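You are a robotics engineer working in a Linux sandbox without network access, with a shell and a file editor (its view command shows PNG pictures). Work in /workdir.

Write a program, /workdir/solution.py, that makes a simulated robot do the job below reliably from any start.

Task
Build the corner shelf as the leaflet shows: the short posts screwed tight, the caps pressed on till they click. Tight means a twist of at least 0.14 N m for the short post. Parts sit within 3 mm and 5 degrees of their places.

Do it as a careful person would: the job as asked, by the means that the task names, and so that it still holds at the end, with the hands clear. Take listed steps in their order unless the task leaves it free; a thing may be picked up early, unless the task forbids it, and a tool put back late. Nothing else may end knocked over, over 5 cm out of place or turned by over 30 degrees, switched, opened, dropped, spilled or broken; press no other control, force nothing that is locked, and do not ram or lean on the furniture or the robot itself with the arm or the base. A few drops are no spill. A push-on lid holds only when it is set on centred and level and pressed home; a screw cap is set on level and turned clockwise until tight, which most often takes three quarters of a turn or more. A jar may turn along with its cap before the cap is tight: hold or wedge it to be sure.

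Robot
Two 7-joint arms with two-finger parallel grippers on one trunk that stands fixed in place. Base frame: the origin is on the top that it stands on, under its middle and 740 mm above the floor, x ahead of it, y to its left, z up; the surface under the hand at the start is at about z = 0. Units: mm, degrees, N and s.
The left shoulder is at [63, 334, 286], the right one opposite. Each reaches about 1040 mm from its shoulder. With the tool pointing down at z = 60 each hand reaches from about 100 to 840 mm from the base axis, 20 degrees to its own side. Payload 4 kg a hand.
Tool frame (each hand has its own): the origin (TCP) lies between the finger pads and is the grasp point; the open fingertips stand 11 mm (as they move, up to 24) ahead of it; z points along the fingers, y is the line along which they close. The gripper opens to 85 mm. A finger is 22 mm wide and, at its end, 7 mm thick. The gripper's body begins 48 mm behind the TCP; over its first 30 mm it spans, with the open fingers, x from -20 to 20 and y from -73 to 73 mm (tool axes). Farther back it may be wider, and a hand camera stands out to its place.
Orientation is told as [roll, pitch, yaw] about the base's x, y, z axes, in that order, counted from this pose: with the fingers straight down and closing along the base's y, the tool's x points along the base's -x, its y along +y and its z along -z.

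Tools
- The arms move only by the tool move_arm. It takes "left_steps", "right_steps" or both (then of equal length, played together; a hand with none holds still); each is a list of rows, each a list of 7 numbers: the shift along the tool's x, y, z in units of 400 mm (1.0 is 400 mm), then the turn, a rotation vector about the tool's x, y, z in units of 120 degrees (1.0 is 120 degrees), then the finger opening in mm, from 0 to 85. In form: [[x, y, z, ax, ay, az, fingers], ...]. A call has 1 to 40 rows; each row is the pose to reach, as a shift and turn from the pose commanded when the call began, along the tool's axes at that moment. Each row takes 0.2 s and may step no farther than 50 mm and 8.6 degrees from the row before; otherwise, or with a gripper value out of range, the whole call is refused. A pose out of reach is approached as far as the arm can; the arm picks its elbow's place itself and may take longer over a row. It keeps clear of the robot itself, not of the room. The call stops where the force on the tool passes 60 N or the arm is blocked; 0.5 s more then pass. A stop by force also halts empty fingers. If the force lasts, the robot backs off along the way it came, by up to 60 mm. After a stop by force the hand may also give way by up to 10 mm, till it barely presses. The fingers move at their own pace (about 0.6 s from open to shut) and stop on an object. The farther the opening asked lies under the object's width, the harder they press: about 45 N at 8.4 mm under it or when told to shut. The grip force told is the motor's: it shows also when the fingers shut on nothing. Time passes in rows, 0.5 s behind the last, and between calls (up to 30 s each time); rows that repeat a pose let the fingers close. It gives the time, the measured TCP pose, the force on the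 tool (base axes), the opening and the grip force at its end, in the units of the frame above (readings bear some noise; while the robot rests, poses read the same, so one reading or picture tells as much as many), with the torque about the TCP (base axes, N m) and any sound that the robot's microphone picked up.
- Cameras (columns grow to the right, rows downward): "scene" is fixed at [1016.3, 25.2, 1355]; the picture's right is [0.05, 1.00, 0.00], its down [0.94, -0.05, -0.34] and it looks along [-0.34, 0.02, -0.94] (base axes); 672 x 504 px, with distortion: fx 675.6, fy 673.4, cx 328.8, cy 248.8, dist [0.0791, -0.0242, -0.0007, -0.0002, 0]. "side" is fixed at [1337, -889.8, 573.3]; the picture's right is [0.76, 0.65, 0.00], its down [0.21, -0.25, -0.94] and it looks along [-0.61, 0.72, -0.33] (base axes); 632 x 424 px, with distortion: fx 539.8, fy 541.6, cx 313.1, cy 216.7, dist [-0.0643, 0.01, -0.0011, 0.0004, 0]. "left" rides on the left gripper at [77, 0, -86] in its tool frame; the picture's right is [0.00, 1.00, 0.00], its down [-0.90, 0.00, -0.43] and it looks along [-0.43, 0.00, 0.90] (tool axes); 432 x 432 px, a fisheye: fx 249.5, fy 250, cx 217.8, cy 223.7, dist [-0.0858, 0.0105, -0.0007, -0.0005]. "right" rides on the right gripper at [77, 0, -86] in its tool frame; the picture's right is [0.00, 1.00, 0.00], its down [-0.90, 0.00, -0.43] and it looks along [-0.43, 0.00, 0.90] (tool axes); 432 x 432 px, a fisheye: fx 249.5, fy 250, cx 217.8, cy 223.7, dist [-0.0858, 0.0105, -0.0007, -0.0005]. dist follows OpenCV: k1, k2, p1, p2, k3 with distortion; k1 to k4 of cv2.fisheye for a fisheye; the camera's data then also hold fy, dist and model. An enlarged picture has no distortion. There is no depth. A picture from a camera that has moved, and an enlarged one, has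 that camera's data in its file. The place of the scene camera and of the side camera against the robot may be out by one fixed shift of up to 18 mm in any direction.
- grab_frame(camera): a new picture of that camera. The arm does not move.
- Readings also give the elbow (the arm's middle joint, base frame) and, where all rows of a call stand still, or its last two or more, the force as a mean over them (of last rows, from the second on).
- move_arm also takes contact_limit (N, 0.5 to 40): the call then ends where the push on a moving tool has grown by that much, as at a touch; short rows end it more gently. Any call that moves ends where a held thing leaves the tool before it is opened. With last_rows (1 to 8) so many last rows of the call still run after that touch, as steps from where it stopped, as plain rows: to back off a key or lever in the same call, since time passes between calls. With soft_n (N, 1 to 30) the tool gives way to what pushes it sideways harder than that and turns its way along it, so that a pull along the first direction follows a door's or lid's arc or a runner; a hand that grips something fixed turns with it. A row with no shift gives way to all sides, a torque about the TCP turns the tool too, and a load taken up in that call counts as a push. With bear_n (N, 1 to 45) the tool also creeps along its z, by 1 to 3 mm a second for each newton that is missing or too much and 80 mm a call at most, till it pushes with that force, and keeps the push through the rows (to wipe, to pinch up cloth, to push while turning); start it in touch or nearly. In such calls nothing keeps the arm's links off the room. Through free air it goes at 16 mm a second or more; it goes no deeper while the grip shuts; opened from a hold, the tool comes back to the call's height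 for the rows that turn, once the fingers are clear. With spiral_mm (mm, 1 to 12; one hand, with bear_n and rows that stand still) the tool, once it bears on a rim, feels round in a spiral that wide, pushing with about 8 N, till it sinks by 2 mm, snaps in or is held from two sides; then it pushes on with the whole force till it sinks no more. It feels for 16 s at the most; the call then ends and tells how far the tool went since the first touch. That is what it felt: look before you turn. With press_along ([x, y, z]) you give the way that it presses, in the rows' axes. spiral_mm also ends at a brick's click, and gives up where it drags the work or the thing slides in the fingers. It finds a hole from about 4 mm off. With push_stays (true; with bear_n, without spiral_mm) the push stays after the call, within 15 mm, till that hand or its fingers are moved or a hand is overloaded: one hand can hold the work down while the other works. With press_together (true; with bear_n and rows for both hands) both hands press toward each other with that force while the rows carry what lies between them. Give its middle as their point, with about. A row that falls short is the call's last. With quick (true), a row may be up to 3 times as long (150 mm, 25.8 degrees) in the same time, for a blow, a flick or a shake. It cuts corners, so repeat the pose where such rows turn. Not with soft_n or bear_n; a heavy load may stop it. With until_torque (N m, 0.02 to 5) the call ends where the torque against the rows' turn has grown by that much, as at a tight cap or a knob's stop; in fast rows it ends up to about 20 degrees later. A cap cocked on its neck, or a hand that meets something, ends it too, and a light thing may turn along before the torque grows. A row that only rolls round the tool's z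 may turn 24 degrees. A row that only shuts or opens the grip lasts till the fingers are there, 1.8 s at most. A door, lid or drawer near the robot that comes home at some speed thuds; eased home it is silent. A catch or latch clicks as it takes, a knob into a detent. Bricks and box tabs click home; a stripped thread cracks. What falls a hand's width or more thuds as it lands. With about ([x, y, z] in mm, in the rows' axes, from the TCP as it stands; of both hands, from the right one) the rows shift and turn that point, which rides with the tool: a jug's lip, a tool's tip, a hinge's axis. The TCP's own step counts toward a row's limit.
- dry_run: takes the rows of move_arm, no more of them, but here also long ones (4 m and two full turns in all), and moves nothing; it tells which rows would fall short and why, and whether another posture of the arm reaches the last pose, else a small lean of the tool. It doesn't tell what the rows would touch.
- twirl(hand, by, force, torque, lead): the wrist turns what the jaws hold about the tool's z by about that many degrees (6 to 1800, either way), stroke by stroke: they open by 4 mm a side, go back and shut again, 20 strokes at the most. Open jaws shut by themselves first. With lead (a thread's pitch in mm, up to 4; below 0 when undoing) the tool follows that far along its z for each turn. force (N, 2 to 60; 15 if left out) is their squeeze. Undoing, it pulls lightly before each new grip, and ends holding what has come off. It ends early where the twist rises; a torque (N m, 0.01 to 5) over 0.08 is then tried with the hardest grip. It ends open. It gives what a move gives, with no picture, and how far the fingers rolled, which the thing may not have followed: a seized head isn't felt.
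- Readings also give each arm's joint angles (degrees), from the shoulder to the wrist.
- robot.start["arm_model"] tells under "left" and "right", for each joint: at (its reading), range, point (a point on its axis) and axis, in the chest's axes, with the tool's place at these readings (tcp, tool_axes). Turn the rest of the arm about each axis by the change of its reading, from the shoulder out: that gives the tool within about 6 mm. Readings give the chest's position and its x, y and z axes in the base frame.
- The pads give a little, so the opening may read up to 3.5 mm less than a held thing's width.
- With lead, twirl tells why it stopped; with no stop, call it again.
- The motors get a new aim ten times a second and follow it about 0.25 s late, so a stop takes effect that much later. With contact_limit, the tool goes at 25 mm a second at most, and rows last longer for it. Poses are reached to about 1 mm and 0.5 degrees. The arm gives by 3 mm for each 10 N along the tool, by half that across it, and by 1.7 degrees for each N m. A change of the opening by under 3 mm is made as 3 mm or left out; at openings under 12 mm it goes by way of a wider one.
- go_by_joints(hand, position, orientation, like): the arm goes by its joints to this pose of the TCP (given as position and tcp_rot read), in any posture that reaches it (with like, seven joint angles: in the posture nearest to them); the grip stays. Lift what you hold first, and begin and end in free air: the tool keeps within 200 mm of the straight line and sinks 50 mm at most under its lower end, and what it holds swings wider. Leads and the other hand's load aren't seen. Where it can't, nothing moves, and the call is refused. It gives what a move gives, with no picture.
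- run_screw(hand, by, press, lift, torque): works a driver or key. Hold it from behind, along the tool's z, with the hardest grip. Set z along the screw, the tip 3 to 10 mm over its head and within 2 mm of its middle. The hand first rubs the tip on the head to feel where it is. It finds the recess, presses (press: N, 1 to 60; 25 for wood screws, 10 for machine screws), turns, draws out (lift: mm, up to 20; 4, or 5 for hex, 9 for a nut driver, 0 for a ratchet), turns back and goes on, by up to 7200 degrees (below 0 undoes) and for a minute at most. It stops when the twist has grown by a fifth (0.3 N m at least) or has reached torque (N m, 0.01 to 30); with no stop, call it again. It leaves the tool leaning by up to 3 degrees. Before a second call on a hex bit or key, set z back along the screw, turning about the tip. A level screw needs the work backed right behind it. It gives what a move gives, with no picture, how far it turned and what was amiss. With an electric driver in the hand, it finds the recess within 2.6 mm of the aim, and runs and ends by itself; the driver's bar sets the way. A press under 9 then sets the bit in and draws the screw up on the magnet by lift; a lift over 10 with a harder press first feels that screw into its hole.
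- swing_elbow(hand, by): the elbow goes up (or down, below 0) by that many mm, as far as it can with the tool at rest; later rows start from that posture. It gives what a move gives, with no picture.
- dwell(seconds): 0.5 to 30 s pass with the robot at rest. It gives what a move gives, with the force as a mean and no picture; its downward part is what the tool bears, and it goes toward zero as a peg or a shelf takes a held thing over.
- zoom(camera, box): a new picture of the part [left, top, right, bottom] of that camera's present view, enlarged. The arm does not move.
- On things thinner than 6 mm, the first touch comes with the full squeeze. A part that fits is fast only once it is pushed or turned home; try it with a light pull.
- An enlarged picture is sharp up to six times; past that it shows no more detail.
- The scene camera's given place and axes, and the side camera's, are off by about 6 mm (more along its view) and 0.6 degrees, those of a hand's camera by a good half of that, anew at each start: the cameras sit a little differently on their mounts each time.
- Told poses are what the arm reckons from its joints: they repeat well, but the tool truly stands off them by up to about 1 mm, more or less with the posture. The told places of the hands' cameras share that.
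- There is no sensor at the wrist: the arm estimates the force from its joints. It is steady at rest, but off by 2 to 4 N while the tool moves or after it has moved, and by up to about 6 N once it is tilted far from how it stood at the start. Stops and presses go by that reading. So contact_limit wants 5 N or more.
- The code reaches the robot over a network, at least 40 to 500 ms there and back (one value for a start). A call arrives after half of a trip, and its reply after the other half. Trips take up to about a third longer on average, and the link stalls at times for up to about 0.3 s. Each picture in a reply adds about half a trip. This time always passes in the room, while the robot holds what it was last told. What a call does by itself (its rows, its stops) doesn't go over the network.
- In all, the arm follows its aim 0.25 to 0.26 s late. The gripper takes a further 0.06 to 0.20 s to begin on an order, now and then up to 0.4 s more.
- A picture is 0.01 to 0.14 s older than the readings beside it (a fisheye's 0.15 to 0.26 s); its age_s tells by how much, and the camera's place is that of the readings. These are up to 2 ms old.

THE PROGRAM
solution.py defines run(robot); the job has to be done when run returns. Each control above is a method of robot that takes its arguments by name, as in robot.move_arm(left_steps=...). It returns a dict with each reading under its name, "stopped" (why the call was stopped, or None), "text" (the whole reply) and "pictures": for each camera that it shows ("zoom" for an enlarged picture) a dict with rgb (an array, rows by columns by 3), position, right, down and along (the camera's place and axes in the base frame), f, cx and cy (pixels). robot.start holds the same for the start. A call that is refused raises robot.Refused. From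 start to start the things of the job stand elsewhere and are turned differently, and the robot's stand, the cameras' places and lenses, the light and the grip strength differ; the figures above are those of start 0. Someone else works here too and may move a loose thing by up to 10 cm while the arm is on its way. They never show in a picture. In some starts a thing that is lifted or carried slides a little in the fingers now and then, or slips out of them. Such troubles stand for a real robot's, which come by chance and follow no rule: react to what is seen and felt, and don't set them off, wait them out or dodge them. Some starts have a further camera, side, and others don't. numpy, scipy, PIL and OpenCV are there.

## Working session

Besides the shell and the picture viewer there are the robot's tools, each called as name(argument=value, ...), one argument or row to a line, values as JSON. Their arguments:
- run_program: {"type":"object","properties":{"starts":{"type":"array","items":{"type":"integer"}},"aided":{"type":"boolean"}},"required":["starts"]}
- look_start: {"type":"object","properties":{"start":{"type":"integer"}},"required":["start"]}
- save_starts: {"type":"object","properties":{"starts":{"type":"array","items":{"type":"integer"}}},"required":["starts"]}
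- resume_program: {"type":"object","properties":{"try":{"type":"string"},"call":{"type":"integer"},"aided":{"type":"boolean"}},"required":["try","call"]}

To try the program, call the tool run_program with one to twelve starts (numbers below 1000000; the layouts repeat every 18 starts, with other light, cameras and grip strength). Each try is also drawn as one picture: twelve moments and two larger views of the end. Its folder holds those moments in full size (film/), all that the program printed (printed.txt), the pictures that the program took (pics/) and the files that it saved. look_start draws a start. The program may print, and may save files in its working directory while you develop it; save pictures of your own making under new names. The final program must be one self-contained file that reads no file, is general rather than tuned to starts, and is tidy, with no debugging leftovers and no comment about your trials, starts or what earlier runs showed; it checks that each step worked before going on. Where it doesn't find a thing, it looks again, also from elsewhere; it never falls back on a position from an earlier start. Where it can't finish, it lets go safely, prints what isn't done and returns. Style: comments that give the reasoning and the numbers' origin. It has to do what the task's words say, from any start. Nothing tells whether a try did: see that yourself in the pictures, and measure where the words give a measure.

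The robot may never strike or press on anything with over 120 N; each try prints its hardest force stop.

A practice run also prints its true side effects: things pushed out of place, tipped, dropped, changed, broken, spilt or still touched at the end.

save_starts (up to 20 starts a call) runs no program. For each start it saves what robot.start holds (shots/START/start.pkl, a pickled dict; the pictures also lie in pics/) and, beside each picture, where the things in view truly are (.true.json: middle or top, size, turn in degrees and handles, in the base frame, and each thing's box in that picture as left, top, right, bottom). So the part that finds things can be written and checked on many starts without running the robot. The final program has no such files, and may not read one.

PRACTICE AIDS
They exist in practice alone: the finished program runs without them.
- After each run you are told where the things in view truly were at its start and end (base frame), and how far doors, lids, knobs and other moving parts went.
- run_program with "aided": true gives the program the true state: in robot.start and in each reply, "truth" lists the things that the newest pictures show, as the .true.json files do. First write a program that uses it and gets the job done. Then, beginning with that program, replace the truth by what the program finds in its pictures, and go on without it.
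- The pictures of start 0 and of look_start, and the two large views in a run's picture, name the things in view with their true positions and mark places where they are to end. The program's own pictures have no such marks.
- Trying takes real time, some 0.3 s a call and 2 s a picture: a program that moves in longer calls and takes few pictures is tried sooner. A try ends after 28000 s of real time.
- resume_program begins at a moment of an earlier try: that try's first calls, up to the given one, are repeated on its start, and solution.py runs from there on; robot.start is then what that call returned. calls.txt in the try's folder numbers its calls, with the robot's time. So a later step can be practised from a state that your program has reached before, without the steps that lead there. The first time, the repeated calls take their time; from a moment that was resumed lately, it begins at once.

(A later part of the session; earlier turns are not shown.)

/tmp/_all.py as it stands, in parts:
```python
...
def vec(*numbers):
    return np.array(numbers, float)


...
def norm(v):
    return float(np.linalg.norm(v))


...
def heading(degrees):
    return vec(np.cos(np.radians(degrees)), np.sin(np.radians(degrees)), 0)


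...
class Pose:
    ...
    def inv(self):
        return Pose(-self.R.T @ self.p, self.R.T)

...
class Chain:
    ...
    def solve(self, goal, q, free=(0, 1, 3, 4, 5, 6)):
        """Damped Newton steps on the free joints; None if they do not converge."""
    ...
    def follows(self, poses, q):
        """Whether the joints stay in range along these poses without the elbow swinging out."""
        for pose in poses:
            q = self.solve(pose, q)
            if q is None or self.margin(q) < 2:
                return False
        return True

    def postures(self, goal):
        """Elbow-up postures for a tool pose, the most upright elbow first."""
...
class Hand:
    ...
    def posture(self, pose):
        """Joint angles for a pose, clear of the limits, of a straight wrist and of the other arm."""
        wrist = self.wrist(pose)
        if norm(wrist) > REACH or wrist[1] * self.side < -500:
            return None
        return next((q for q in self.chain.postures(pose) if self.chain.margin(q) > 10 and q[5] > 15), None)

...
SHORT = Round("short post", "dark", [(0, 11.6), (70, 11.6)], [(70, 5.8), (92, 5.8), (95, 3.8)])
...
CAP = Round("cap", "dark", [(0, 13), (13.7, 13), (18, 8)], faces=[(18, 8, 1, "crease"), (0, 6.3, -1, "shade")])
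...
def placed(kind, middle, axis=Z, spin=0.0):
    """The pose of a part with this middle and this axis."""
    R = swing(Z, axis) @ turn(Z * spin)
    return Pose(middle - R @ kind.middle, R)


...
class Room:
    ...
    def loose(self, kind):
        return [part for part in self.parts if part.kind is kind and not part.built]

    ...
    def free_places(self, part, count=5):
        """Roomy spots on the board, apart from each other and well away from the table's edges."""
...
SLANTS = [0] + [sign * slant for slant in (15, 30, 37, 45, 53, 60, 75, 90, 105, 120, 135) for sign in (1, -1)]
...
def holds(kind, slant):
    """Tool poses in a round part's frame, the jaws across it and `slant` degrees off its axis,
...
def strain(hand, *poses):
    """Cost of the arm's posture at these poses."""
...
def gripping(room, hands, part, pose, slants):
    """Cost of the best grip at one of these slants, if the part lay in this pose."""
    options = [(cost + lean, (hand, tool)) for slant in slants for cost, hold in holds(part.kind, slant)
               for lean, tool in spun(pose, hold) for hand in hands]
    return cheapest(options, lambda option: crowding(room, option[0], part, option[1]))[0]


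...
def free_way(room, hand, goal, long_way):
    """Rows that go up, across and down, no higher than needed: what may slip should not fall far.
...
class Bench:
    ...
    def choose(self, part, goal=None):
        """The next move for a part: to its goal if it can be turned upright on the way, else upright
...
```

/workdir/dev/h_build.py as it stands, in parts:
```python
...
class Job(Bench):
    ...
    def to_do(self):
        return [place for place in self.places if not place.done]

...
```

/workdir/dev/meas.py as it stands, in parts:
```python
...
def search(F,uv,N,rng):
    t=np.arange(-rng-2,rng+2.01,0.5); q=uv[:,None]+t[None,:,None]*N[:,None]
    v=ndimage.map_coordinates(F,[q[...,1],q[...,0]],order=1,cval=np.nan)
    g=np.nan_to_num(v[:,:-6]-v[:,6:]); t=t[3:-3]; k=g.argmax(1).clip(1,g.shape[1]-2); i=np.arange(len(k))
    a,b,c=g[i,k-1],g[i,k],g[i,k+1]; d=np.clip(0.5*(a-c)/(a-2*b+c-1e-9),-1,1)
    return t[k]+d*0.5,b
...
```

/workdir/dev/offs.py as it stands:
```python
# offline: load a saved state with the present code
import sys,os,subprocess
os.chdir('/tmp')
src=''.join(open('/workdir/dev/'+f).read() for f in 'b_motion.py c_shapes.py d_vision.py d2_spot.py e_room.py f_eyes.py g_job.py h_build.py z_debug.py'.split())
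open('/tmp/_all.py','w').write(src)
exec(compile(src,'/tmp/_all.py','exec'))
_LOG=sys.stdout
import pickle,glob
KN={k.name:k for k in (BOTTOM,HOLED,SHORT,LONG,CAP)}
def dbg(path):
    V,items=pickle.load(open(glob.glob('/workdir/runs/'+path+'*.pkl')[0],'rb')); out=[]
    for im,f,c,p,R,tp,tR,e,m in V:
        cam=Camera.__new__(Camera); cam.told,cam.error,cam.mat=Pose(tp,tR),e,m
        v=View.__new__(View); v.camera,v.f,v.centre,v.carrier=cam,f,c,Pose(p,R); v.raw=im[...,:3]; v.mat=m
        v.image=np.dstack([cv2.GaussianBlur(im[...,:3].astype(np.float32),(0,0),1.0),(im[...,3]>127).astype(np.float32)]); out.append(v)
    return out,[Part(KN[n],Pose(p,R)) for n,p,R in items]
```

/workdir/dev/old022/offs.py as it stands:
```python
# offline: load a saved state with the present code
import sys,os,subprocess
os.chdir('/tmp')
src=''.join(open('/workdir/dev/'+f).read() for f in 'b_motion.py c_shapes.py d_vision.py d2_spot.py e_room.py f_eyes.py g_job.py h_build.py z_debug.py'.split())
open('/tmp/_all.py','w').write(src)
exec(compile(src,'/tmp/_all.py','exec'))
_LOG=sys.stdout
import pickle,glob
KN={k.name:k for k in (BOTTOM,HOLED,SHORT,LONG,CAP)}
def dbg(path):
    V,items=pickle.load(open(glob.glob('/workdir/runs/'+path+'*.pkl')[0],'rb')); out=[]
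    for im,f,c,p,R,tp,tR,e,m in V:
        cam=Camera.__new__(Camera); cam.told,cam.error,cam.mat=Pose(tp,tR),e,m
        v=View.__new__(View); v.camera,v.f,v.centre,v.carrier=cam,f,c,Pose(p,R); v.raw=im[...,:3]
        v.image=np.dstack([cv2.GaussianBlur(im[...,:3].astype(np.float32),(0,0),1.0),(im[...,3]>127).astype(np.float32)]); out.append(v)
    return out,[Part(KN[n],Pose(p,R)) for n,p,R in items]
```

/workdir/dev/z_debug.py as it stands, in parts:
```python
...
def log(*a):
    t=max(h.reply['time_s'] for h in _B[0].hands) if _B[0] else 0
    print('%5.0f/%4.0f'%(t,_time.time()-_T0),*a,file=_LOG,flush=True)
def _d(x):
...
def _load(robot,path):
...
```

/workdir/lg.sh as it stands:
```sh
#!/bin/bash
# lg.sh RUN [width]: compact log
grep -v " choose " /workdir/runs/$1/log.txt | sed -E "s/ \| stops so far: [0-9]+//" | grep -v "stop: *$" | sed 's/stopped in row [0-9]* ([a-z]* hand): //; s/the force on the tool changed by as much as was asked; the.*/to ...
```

```bash
cd /workdir; grep -c TROUBLE runs/042*/log.txt | sed 's/runs.042_start//; s/.log.txt//' | tr '\n' ' '; echo; for s in 500 502 503 504 505 506 507 508 509 511; do ./lg.sh 042_start$s 150 | grep TROUBLE | sed "s/^/$s /"; done; echo == 510; ./lg.sh 042_start510 220 | grep -m1 -B14 TROUBLE; echo == 501; sed 's/  */ /g' runs/042_start501/log.txt | grep -m1 -B7 "no room" | cut -c1-230
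```

```text
500:1 501:6 502:2 503:1 504:0 505:1 506:1 507:0 508:0 509:1 510:8 511:1 
500 1188 TROUBLE Mishap('the left hand was stopped on its way: the held thing left the tool; the commanded pose is now the measured one') 
502 460 TROUBLE Mishap('a short post did not come up') 
502 1418 TROUBLE Mishap("a cap does not go onto its long post's spigot") 
503 902 TROUBLE Mishap('a holed tier did not come up') 
505 934 TROUBLE Mishap('the left hand was stopped on its way: the held thing left the tool; the commanded pose is now the measured one') 
506 1600 TROUBLE Mishap('the left hand was stopped on its way: the held thing left the tool; the commanded pose is now the measured one') 
509 1600 TROUBLE Mishap('a cap is no longer where it was') 
511 1745 TROUBLE Mishap('the right hand was stopped on its way: the held thing left the tool; the commanded pose is now the measured one') 
== 510
243 let_go [right] => None (3s)
243 set_on [short post] => None (87s)
254 approach [right, S[389. -95.3 84.9] t0 b0, P[389.1 -93.7 108.5] lean0 cam-30, 37.20] => None s0.8 TRUE-s [1. 0.3 0.1] t0 y-44.0 #14 (8s)
254 twirl {'hand': 'right', 'by': 1800, 'force': 20, 'torque': 0.2, 'lead': 1.25} -> [389.6, -94.8, 105.6] [0.04, -0.18, -0.03] stop: None | fingers rolled: 870.0 strokes: 6
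315 twirl {'hand': 'right', 'by': 1800, 'force': 20, 'torque': 0.2, 'lead': 1.25} -> [389.3, -94.8, 104.2] [0.09, -0.39, -0.05] stop: the twist at the wrist rose to the torque asked for | fingers rolled: 553.0 strokes: 6
375 twirl {'hand': 'right', 'by': 45, 'force': 20, 'torque': 0.22, 'lead': 1.25} -> [390.1, -94.1, 104.4] [0.31, -0.25, -0.1] stop: the twist at the wrist rose to the torque asked for | fingers rolled: 2.0 strokes: 2
397 review [right] => None s0.01 s0.02 s0.03 s0.04 s0.00 #15 (12s)
397 STATE c192 call 192
397 === WORK 2 short post
410 inspect [[645.6 -427.7 14.8], 25] => [S[645.4 -427.6 26.3] t90 b178] #16 (10s)
426 approach [right, S[645.9 -428.2 26.3] t90 b178, P[645.1 -427.6 43.2] lean37 cam-2, 37.20] => None s0.8 TRUE-s [0.1 0.2 0.7] t90 y88.0 #17 (13s)
429 take [right P[646.2 -427.6 43.7] lean37 cam-2 -> P[506.5 -110.8 85.1] lean53 cam-89 open 37/37] => None (23.2, array([-23.8, 40.8, -15.5, 113.3, -15. , -9.6, 29. ])) (17s)
440 play right {} 50 goal [506.5 -110.8 132.1] at [516.8 -143.6 130.4] F [-3.5 0. -2.6] w 23.2 T [1.9 -4.1 -3.6] stop: the arm was blocked (upper arm on something outside); the | right hand out of reach, approached as fa
440 set_on [short post] => RAISED (46s)
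440 TROUBLE Mishap('the right hand was stopped on its way: the arm was blocked (upper arm on something outside); the commanded pose is now the measured one') 
== 501
 1367/2142 review [left] => None h0.26[371.3 -16.4 205.4] h0.78[367.1 -20.5 205.3] c0.67[392.1 6. 214.7] c0.81[507.4 6.7 214.9] c0.08 #64 (16s)
 1367/2142 STATE c759 call 759
 1367/2142 === WORK 11 cap
 1378/2156 inspect [[697. 55.5 14.8], 25] => [C[697. 55.3 9.6] t180 b147] #65 (14s)
 1378/2164 choose [C[697. 55.3 9.6] t180 b147, P[391.9 120.7 218.3] lean180 cam0] => [None, False] (8s)
 1378/2165 make_room [C[697. 55.3 9.6] t180 b147] => RAISED (1s)
 1378/2165 set_on [cap] => RAISED (23s)
 1378/2165 TROUBLE Mishap('there is no room to grip a cap') 
```

```bash
cd /workdir; sed 's/  */ /g' runs/042_start510/log.txt | grep -m1 -A16 "arm was blocked" | cut -c1-420; cat > /tmp/t.py <<'E'
exec(open('/workdir/dev/offs.py').read())
b=_load(None,'/workdir/runs/042_start501/state_c759.pkl'); room=b.room
part=room.loose(CAP)[0]; part.pose=part.pose+(vec(697,55.3,9.6)-part.middle); print(_d(room.parts))
print(list(room.free_places(part)))
print(_d(b.choose(part,b.to_do[0].pose+Z*2.5)))
for sl in SLANTS:
    print(sl,len(holds(CAP,sl)),round(gripping(room,b.hands,part,part.pose,(sl,)),1),end=' | ')
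E
python3 /tmp/t.py;  grep -h "choose \[C\[ *69[67]" runs/0*/log.txt | sed 's/  */ /g' | cut -c1-220 | sort | uniq | head -8
```

```text
 440/ 595 play right {} 50 goal [ 506.5 -110.8 132.1] at [ 516.8 -143.6 130.4] F [-3.5 0. -2.6] w 23.2 T [ 1.9 -4.1 -3.6] stop: stopped in row 11 (right hand): the arm was blocked (upper arm on something outside); the | right hand out of reach, approached as far as the arm can: row 11 (row 11: joint 7 at its end (1 is at the shoulder); short by 8.0 mm and 7.0 degrees) the right upper arm leant on something, up to 22 
 440/ 595 set_on [short post] => RAISED (46s)
 440/ 595 TROUBLE Mishap('the right hand was stopped on its way: stopped in row 11 (right hand): the arm was blocked (upper arm on something outside); the commanded pose is now the measured one') 
 440/ 595 STATE f214 call 214
 443/ 598 play right {} 4 goal [ 516.6 -143.4 160.7] at [ 516.9 -143.1 161.3] F [-0.9 -0.2 -3.3] w 23.2 T [ 2.4 -2.5 -2.5] stop: | stops so far: 1
 443/ 599 NOREACH right 26 P[ 646.2 -427.6 73.7] lean37 cam-2 [ -35.3 106.8 -127.2 105.5 82.2 85.5 173.4] right hand would fall short: row 3, 4, 5, 6, 7, 8, 9, 10, 11, 12, 13, 14, 15, 16, 17, 18, 19, 20, 21, 22, 23, 24, 25, 26 (row 3: joint 7 at its end (1 is at the
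 449/ 608 play right {} 41 goal [ 646.2 -427.6 73.7] at [ 609.3 -344.7 98.5] F [-2.5 -0.1 -0.3] w 0.0 T [-1. -3.3 -0.7] stop: stopped in row 29 (right hand): the held thing left the tool; the commanded pose is now th | stops so far: 1
 449/ 608 set_down [right P[ 646.2 -427.6 43.7] lean37 cam-2 -> P[ 646.2 -427.6 43.7] lean37 cam-2 open 37/37] => RAISED (9s)
 449/ 608 TROUBLE Mishap('the right hand was stopped on its way: stopped in row 29 (right hand): the held thing left the tool; the commanded pose is now the measured one') 
 449/ 608 STATE f219 call 219
 449/ 609 SOUND dwell [('heard', 'thud, thud')]
 452/ 610 play right {} 1 goal [ 609.3 -344.7 98.5] at [ 609.2 -344.7 98.4] F [-2. -0.6 0.3] w 12.0 T [-0.5 -2.4 -0.5] stop: | stops so far: 1
 453/ 612 play right {} 4 goal [ 588.8 -354.3 137.3] at [ 589. -354.2 137.2] F [-1.5 -0.5 -0.9] w 12.0 T [-0.1 -2.9 -1.7] stop: | stops so far: 1
 456/ 613 play right {} 8 goal [ 589. -354.2 380. ] at [ 588.5 -354.1 380.3] F [-1.6 -1.7 -1.3] w 12.0 T [-0.3 -3.6 -1. ] stop: | stops so far: 1
 460/ 616 play right {} 16 goal [ 450. -450. 390.] at [ 450.1 -450.3 390. ] F [ 0.2 -0.5 -2.7] w 12.0 T [ 1.5 -0.8 0.1] stop: | stops so far: 1
 461/ 621 survey_tiers [] => None [H[437.1 206.7 50.6] t0 b-0, H[ 436.5 -304. 49.4] t0 b0] #18 (5s)
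 461/ 621 clear_shelf [] => None (0s)
[B[438.4  52.4  31.8] t0 b0, C[697.   55.3   9.6] t180 b132, S[392.2   6.4  80.7] t1 b-70, S[507.1   6.4  80.8] t0 b-80, S[392.1 121.2  80.3] t0 b143, H[438.1  51.3 111.3] t0 b-0, L[390.8   5.5 167.8] t0 b-39, L[506.    5.5 167.3] t0 b-59, L[391.1 120.8 168.1] t0 b-42, H[438.5  52.1 215.8] t0 b0, C[392.1   5.9 223.7] t0 b-106, C[507.5   6.6 223.9] t0 b-19]
[array([537.3, 156.9,  15.2]), array([561.7, -83.1,  15.2]), array([465.2, 192.8,  15.1]), array([537.2, 228.9,  15.3]), array([489.7, -95.2,  15.1])]
 1367/   6 choose [C[697.   55.3   9.6] t180 b132, P[391.9 120.7 218.3] lean180 cam0] => [None, False]   (6s)
[None, False]
0 16 inf | 15 17 inf | -15 17 inf | 30 17 inf | -30 17 inf | 37 17 inf | -37 17 inf | 45 17 inf | -45 17 inf | 53 17 inf | -53 17 inf | 60 17 inf | -60 17 inf | 75 16 inf | -75 16 inf | 90 16 inf | -90 16 inf | 105 16 inf | -105 16 inf | 120 17 inf | -120 17 inf | 135 17 1.0 | -135 17 1.1 |  1232/1760 choose [C[696.2 53.1 9.6] t180 b159, P[390.6 7.7 218.3] lean180 cam1] => [left P[696.5 69.4 27.9] lean45 cam89 -> P[608.7 210.7 44.8] lean45 cam-90 open 40/40, False] (10s)
 1378/2164 choose [C[697. 55.3 9.6] t180 b147, P[391.9 120.7 218.3] lean180 cam0] => [None, False] (8s)
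 1428/2248 choose [C[696.9 55.2 9.6] t180 b130, P[391.8 120.7 218.3] lean180 cam1] => [None, False] (13s)
 1437/2342 choose [C[696. 52.8 9.6] t180 b123, P[392.4 119.5 218.3] lean180 cam-0] => [left P[694.9 69. 27.9] lean45 cam94 -> P[609.4 209.4 44.7] lean45 cam-90 open 40/40, False] (7s)
 1478/2324 choose [C[697. 55.5 9.6] t180 b101, P[392.3 120.9 218.3] lean180 cam1] => [None, False] (12s)
 1535/2403 choose [C[697.1 55.3 9.6] t180 b112, P[392.1 120.8 218.3] lean180 cam0] => [None, False] (7s)
 1583/2466 choose [C[697. 55.4 9.6] t180 b-180, P[392. 120.8 218.3] lean180 cam1] => [None, False] (7s)
 1633/2529 choose [C[697.1 55.5 9.6] t180 b-77, P[392.1 120.7 218.3] lean180 cam0] => [None, False] (7s)
```

```bash
cd /workdir; cat > /tmp/t.py <<'E'
exec(open('/workdir/dev/offs.py').read())
b=_load(None,'/workdir/runs/042_start510/state_c192.pkl'); room=b.room; h=b.hands[0]
print(h.chain.low,h.chain.high)
part=min(room.loose(SHORT),key=lambda p:norm(p.middle-(645,-428,26)))
plan,fin=b.choose(part,b.to_do[0].pose+Z*5.5)
print('posture',h.posture(plan.pick),strain(h,plan.pick),h.posture(plan.place),list(h.chain.postures(plan.pick)))
h.plan=plan; h.carried=plan.pick.inv()@part.pose; h.aim=plan.pick+Z*40
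q0=vec(-23.8, 40.8, -15.5, 113.3, -15., -9.6, 29.)
h.reply=dict(h.reply,right_grip_width=23)
for lw in (False,True):
    way=free_way(room,h,plan.place+Z*47,lw); q=q0; print(lw,len(way),h.chain.follows(way,q0))
    for i,p in enumerate(way):
        q=h.chain.solve(p,q)
        if q is None: break
        if i%5==0: print(i,_d(p),q)
E
python3 /tmp/t.py; python3 - <<'E'
import glob,re,numpy as np
Q=[]
for f in sorted(glob.glob('/workdir/runs/0[2-4]*/log.txt')):
    for l in open(f):
        m=re.search(r' take \[.*array\(\[(.*)\]\)',l)
        if m:
            q=np.array([float(x) for x in m[1].split(',')]); Q.append(q)
            if q[5]<10 or abs(q[4])>100 or abs(q[2])>70: print(f[14:26],q,re.findall(r'lean\d+ cam[-\d]+',l))
print(len(Q))
E
```

```text
[-175. -126. -175.    2. -175. -117. -175.] [175. 126. 175. 145. 175. 117. 175.]
  397/   4 choose [S[ 645.6 -427.7   26.3] t90 b178, P[506.3 -93.9  37.3] lean180 cam1] => [right P[ 645.3 -427.7   43.2] lean37 cam-2 -> P[ 506.5 -110.8   85.1] lean53 cam-89 open 37/37, True]   (4s)
posture [   4.3   46.9   25.   114.9 -128.8   27.6  130.2] 2.0024133132054023 [ -3.7  49.7   0.  106.2 -69.3  58.3 -28.6] [array([-13.1,  44.9,   0. , 114.1,  24.2, -16.8, -14.1]), array([   4.3,   46.9,   25. ,  114.9, -128.8,   27.6,  130.2]), array([ -30.2,   48.4,  -25. ,  113.4,  152. ,   17.6, -133.2]), array([  19.8,   55.3,   50. ,  115.4, -119.9,   44.2,  110.9]), array([-45.1,  58.6, -50. , 112.8, 125.8,  32.1, -95.7])]
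False 27 False
0 P[ 645.3 -427.7  103.2] lean37 cam-2 [-24.   38.2 -15.5 112.8 -15.2  -6.6  28.7]
5 P[ 585.3 -378.1  103.9] lean36 cam-5 [-19.8  33.2 -15.5 124.4 -12.4 -12.7  18.4]
10 P[ 565.1 -309.6  111.1] lean30 cam-30 [ -19.3   31.3  -15.5  118.8  123.2  -10.4 -143.7]
15 P[ 544.9 -241.   118.4] lean32 cam-46 [ -18.4   33.6  -15.5  113.4  131.4  -27.5 -178.8]
20 P[ 524.7 -172.5  125.6] lean42 cam-62 [ -16.6   38.7  -15.5  108.9  127.6  -41.5 -202.1]
25 P[ 506.5 -110.8  132.1] lean53 cam-89 [ -14.    45.2  -15.5  105.4  122.1  -52.1 -220.9]
True 50 True
0 P[ 645.3 -427.7  103.2] lean37 cam-2 [-24.   38.2 -15.5 112.8 -15.2  -6.6  28.7]
5 P[ 586.4 -381.8  103.5] lean37 cam2 [-19.8  33.5 -15.5 124.7 -13.7 -14.   25.3]
10 P[ 577.  -349.9  106.9] lean33 cam37 [-19.6  31.9 -15.5 122.2  22.8  -4.7  18.3]
15 P[ 567.6 -318.   110.2] lean30 cam69 [-19.4  31.3 -15.5 119.5 117.1  -8.1 -46.4]
20 P[ 558.2 -286.1  113.6] lean30 cam100 [-19.1  31.7 -15.5 116.9 129.7 -16.5 -29.6]
25 P[ 548.8 -254.2  117. ] lean31 cam130 [-18.7  32.9 -15.5 114.5 131.4 -24.4  -2. ]
30 P[ 539.4 -222.4  120.3] lean34 cam159 [-18.1  34.7 -15.5 112.2 130.6 -31.6  28.1]
35 P[ 530.  -190.5  123.7] lean39 cam-174 [-17.2  37.1 -15.5 110.  128.8 -38.1  59.2]
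40 P[ 520.6 -158.6  127. ] lean44 cam-146 [-16.2  40.  -15.5 108.1 126.3 -44.   90.9]
45 P[ 511.2 -126.7  130.4] lean50 cam-112 [-14.8  43.4 -15.5 106.3 123.5 -49.4 123.1]
022_start12/ [   7.5   41.9   21.2  122.8 -135.2   33.7  -34.9] ['lean41 cam-170', 'lean37 cam165']
022_start2/l [  26.3   42.8   44.4  124.6 -118.9   38.3  -59.9] ['lean37 cam-172', 'lean53 cam150']
022_start2/l [-26.   57.8 -52.2 112.2   2.2   6.1  69.5] ['lean45 cam73', 'lean45 cam-105']
022_start4/l [-33.2  45.6 -43.2 121.3 122.6  34.6  63.7] ['lean37 cam170', 'lean53 cam150']
022_start6/l [ 38.5  50.3  26.1 111.3 -15.9 -21.4 -17.8] ['lean48 cam-6', 'lean30 cam45']
022_start6/l [ 39.6  50.4  28.3 110.9 -11.1 -19.9 -22.9] ['lean48 cam-6', 'lean30 cam45']
022_start6/l [ 43.6  51.9  34.5 110.8   0.  -18.8 -37.2] ['lean48 cam-6', 'lean30 cam45']
022_start6/l [-27.9  45.2 -20.5 117.4  -6.3 -25.1  24. ] ['lean45 cam-1', 'lean45 cam-90']
022_start6/l [-25.7  44.8 -16.8 117.8   0.2 -25.6  16.3] ['lean45 cam-2', 'lean45 cam-90']
022_start6/l [-35.8  56.8 -52.6 121.1 -15.2 -10.2  77.4] ['lean45 cam51', 'lean45 cam-60']
022_start9/l [ 37.3  48.7  32.6 108.6 -11.1  -6.9 -28.4] ['lean42 cam-18', 'lean37 cam-15']
022_start9/l [  -9.5   56.3  -49.6  113.4  -37.9  -26.9 -104.7] ['lean45 cam-137', 'lean45 cam120']
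022_start9/l [  -3.1   50.7  -38.   112.8  -22.9  -20.3 -125.4] ['lean45 cam-138', 'lean45 cam150']
024_start3/l [  26.2   57.6   71.3   81.7  -54.6   79.4 -173.6] ['lean0 cam-140', 'lean0 cam-180']
024_start3/l [  35.8   76.1  101.1   83.1  -77.3  102.4 -173.8] ['lean0 cam-136', 'lean0 cam-180']
025_start12/ [-19.9  41.3 -19.8 114.  -23.3  -6.6  42.5] ['lean34 cam10', 'lean45 cam-15']
025_start12/ [-32.4  61.8 -79.   90.7  61.5  80.   83.1] ['lean0 cam-136', 'lean0 cam-179']
025_start12/ [-23.6  59.6 -74.8  88.7  58.7  77.4  94.3] ['lean1 cam-152', 'lean0 cam-179']
025_start15/ [-26.6  56.3 -48.  111.8 -23.7 -10.2  76.7] ['lean45 cam45', 'lean45 cam-30']
025_start15/ [-32.2  42.8 -30.8 126.2 -24.6 -23.3  44.2] ['lean37 cam3', 'lean53 cam-88']
025_start17/ [  3.3  46.4   0.8 118.1  -6.6 -33.6   1.9] ['lean49 cam-3', 'lean30 cam-0']
025_start6/l [ 36.   47.1  24.8 108.2  -9.5  -9.9 -20.6] ['lean42 cam-6', 'lean37 cam75']
025_start6/l [-2.470e+01  4.650e+01 -4.100e+01  1.167e+02 -4.280e+01 -1.000e-01
  9.430e+01] ['lean37 cam51', 'lean53 cam-104']
025_start6/l [-33.   46.6 -27.7 117.  -14.9 -25.   35.4] ['lean45 cam-2', 'lean45 cam-30']
025_start9/l [ 39.8  49.5  35.9 109.4   3.6  -7.4 -44.5] ['lean42 cam-18', 'lean37 cam-15']
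025_start9/l [  6.8  45.6 -21.8 114.7   8.5 -20.   16.9] ['lean45 cam43', 'lean45 cam-60']
026_start102 [-32.2  62.6 -80.2  90.3  62.4  81.4  86.9] ['lean0 cam-141', 'lean0 cam-180']
026_start102 [-23.   60.1 -75.2  87.4  58.8  79.1  94.7] ['lean0 cam-152', 'lean0 cam-180']
026_start105 [-23.6  39.1 -18.2 126.4  -5.8 -19.9  22.2] ['lean37 cam3', 'lean53 cam-45']
026_start105 [-14.7  47.4 -33.2 105.9 -12.5   2.9  55.2] ['lean37 cam46', 'lean53 cam-89']
026_start110 [-20.8  38.5 -21.7 123.1 -13.  -16.   29.7] ['lean37 cam8', 'lean53 cam-30']
027_start104 [-47.2  48.  -52.  128.6 -40.1 -20.6  81.8] ['lean37 cam23', 'lean53 cam-30']
027_start202 [ -8.2  36.2 -10.3 125.2 -33.2 -21.1  26.9] ['lean37 cam-10', 'lean53 cam-60']
027_start204 [-24.   41.1 -15.8 112.9 -13.8  -9.3  28.1] ['lean37 cam-2', 'lean53 cam-59']
027_start204 [-26.8  46.3 -42.  118.6 -19.3  -1.1  72.2] ['lean38 cam51', 'lean53 cam-60']
027_start207 [ 30.8  46.3  26.8 102.   -2.7   6.  -32.2] ['lean34 cam-18', 'lean45 cam-30']
027_start207 [  6.6  45.8 -21.7 114.7   9.2 -20.4  16.5] ['lean45 cam43', 'lean45 cam-60']
027_start208 [ 53.   60.5  74.5  96.9 -60.9  73.  -98.4] ['lean1 cam-134', 'lean0 cam-180']
027_start211 [ 52.9  63.4  73.1  85.9 -61.2  76.7 -96.2] ['lean0 cam-122', 'lean0 cam180']
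029_start203 [-23.3  59.7 -74.8  88.2  58.6  77.9  98.8] ['lean0 cam-156', 'lean0 cam-150']
029_start203 [-39.7  77.2 -71.7  84.8  30.6  49.9  71.7] ['lean45 cam-90', 'lean45 cam30']
031_start300 [ 81.3  58.2  45.2  93.3  -7.7   8.7 -48.6] ['lean45 cam7', 'lean45 cam-15']
031_start302 [-46.1  46.8 -50.4 128.3 -39.1 -19.1  80.1] ['lean37 cam23', 'lean53 cam-30']
031_start303 [-24.2  39.4 -19.1 126.8  -7.7 -20.9  23.9] ['lean37 cam3', 'lean53 cam-45']
031_start303 [-14.3  47.4 -32.7 106.1 -13.4   2.5  56.1] ['lean37 cam46', 'lean53 cam-90']
031_start308 [-27.2  40.8 -31.1 123.1 -29.6 -18.4  48.9] ['lean37 cam8', 'lean53 cam-30']
031_start310 [  -3.3   36.7   16.9  122.4 -104.7   33.6  138.3] ['lean37 cam25', 'lean53 cam-45']
031_start311 [-32.6  63.1 -81.1  90.7  63.1  81.5  90.5] ['lean0 cam-144', 'lean0 cam180']
031_start311 [-23.6  62.1 -78.1  87.9  61.2  80.5 106. ] ['lean0 cam-165', 'lean0 cam180']
033_start402 [-23.4  40.8 -15.  113.7 -12.  -10.3  25.9] ['lean37 cam-1', 'lean53 cam-59']
033_start402 [-27.3  46.4 -42.3 118.2 -21.1  -0.2  74.6] ['lean37 cam52', 'lean53 cam-60']
042_start500 [-45.1  46.5 -48.6 127.7 -36.8 -17.9  77.8] ['lean37 cam23', 'lean53 cam-30']
042_start500 [-40.8  46.3 -47.7 126.9 -27.2  -6.2  83.1] ['lean37 cam-45', 'lean53 cam30']
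042_start501 [-14.3  47.2 -32.9 106.3 -13.8   2.2  56.2] ['lean37 cam46', 'lean53 cam-89']
042_start506 [-26.2  40.6 -29.8 122.9 -28.5 -18.3  47.3] ['lean37 cam8', 'lean53 cam-30']
042_start506 [-16.9  48.6 -41.7 111.3 -14.5   9.8  76.9] ['lean37 cam72', 'lean53 cam-89']
042_start508 [ -3.   35.4   0.6 125.7  -9.7 -18.2   4.4] ['lean37 cam-9', 'lean53 cam-45']
042_start509 [-32.2  63.  -80.7  90.5  62.9  81.6  87.7] ['lean0 cam-142', 'lean0 cam180']
042_start509 [-23.5  60.9 -76.7  88.2  60.   79.5 102.9] ['lean0 cam-162', 'lean0 cam180']
042_start510 [-23.8  40.8 -15.5 113.3 -15.   -9.6  29. ] ['lean37 cam-2', 'lean53 cam-89']
862
```

```bash
cd /workdir; cat > /tmp/t.py <<'E'
exec(open('/workdir/dev/offs.py').read())
b=_load(None,'/workdir/runs/042_start501/state_c759.pkl'); room=b.room
part=room.loose(CAP)[0]; part.pose=part.pose+(vec(697,55.3,9.6)-part.middle)
for spot in list(room.free_places(part,10)):
    out=[]
    for way in range(0,360,45):
        pose=placed(CAP,spot+Z*CAP.radius,heading(way))
        g=gripping(room,b.hands,part,pose,(-45,)); g2=gripping(room,b.hands,part,pose,(135,-135))
        out.append('%d:%.1f/%.1f'%(way,g,g2))
    print(spot,' '.join(out))
E
python3 /tmp/t.py
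```

```text
[537.3 156.9  15.2] 0:inf/inf 45:0.7/inf 90:0.6/inf 135:4.1/inf 180:inf/inf 225:inf/0.7 270:inf/0.6 315:inf/4.1
[561.7 -83.1  15.2] 0:inf/inf 45:2.2/2.9 90:inf/0.6 135:inf/0.9 180:inf/inf 225:2.9/inf 270:0.6/inf 315:0.8/inf
[465.2 192.8  15.1] 0:inf/inf 45:0.7/inf 90:0.9/inf 135:inf/inf 180:inf/inf 225:inf/0.6 270:inf/0.9 315:inf/inf
[537.2 228.9  15.3] 0:inf/inf 45:0.9/inf 90:1.0/inf 135:3.0/inf 180:inf/inf 225:inf/0.9 270:inf/1.0 315:inf/3.0
[489.7 -95.2  15.1] 0:inf/inf 45:inf/inf 90:inf/0.7 135:inf/1.0 180:inf/inf 225:inf/inf 270:0.7/inf 315:0.7/inf
[ 538.  -275.1   15.1] 0:inf/inf 45:inf/inf 90:3.9/inf 135:1.0/1.0 180:inf/inf 225:inf/inf 270:inf/inf 315:1.0/1.0
[ 537.8 -155.1   15.1] 0:inf/0.7 45:inf/4.1 90:inf/1.5 135:inf/0.7 180:0.6/inf 225:4.1/inf 270:1.5/inf 315:0.7/inf
[537.1 300.9  15.3] 0:inf/inf 45:1.1/inf 90:inf/inf 135:3.1/2.1 180:inf/inf 225:inf/1.1 270:inf/inf 315:2.1/2.3
[609.3 181.   15.4] 0:inf/inf 45:inf/inf 90:0.6/0.6 135:2.1/inf 180:inf/inf 225:inf/inf 270:0.6/0.6 315:inf/2.2
[549.4  84.9  15.2] 0:inf/inf 45:0.7/inf 90:0.6/inf 135:inf/2.1 180:inf/inf 225:inf/0.7 270:inf/0.6 315:2.7/inf
```

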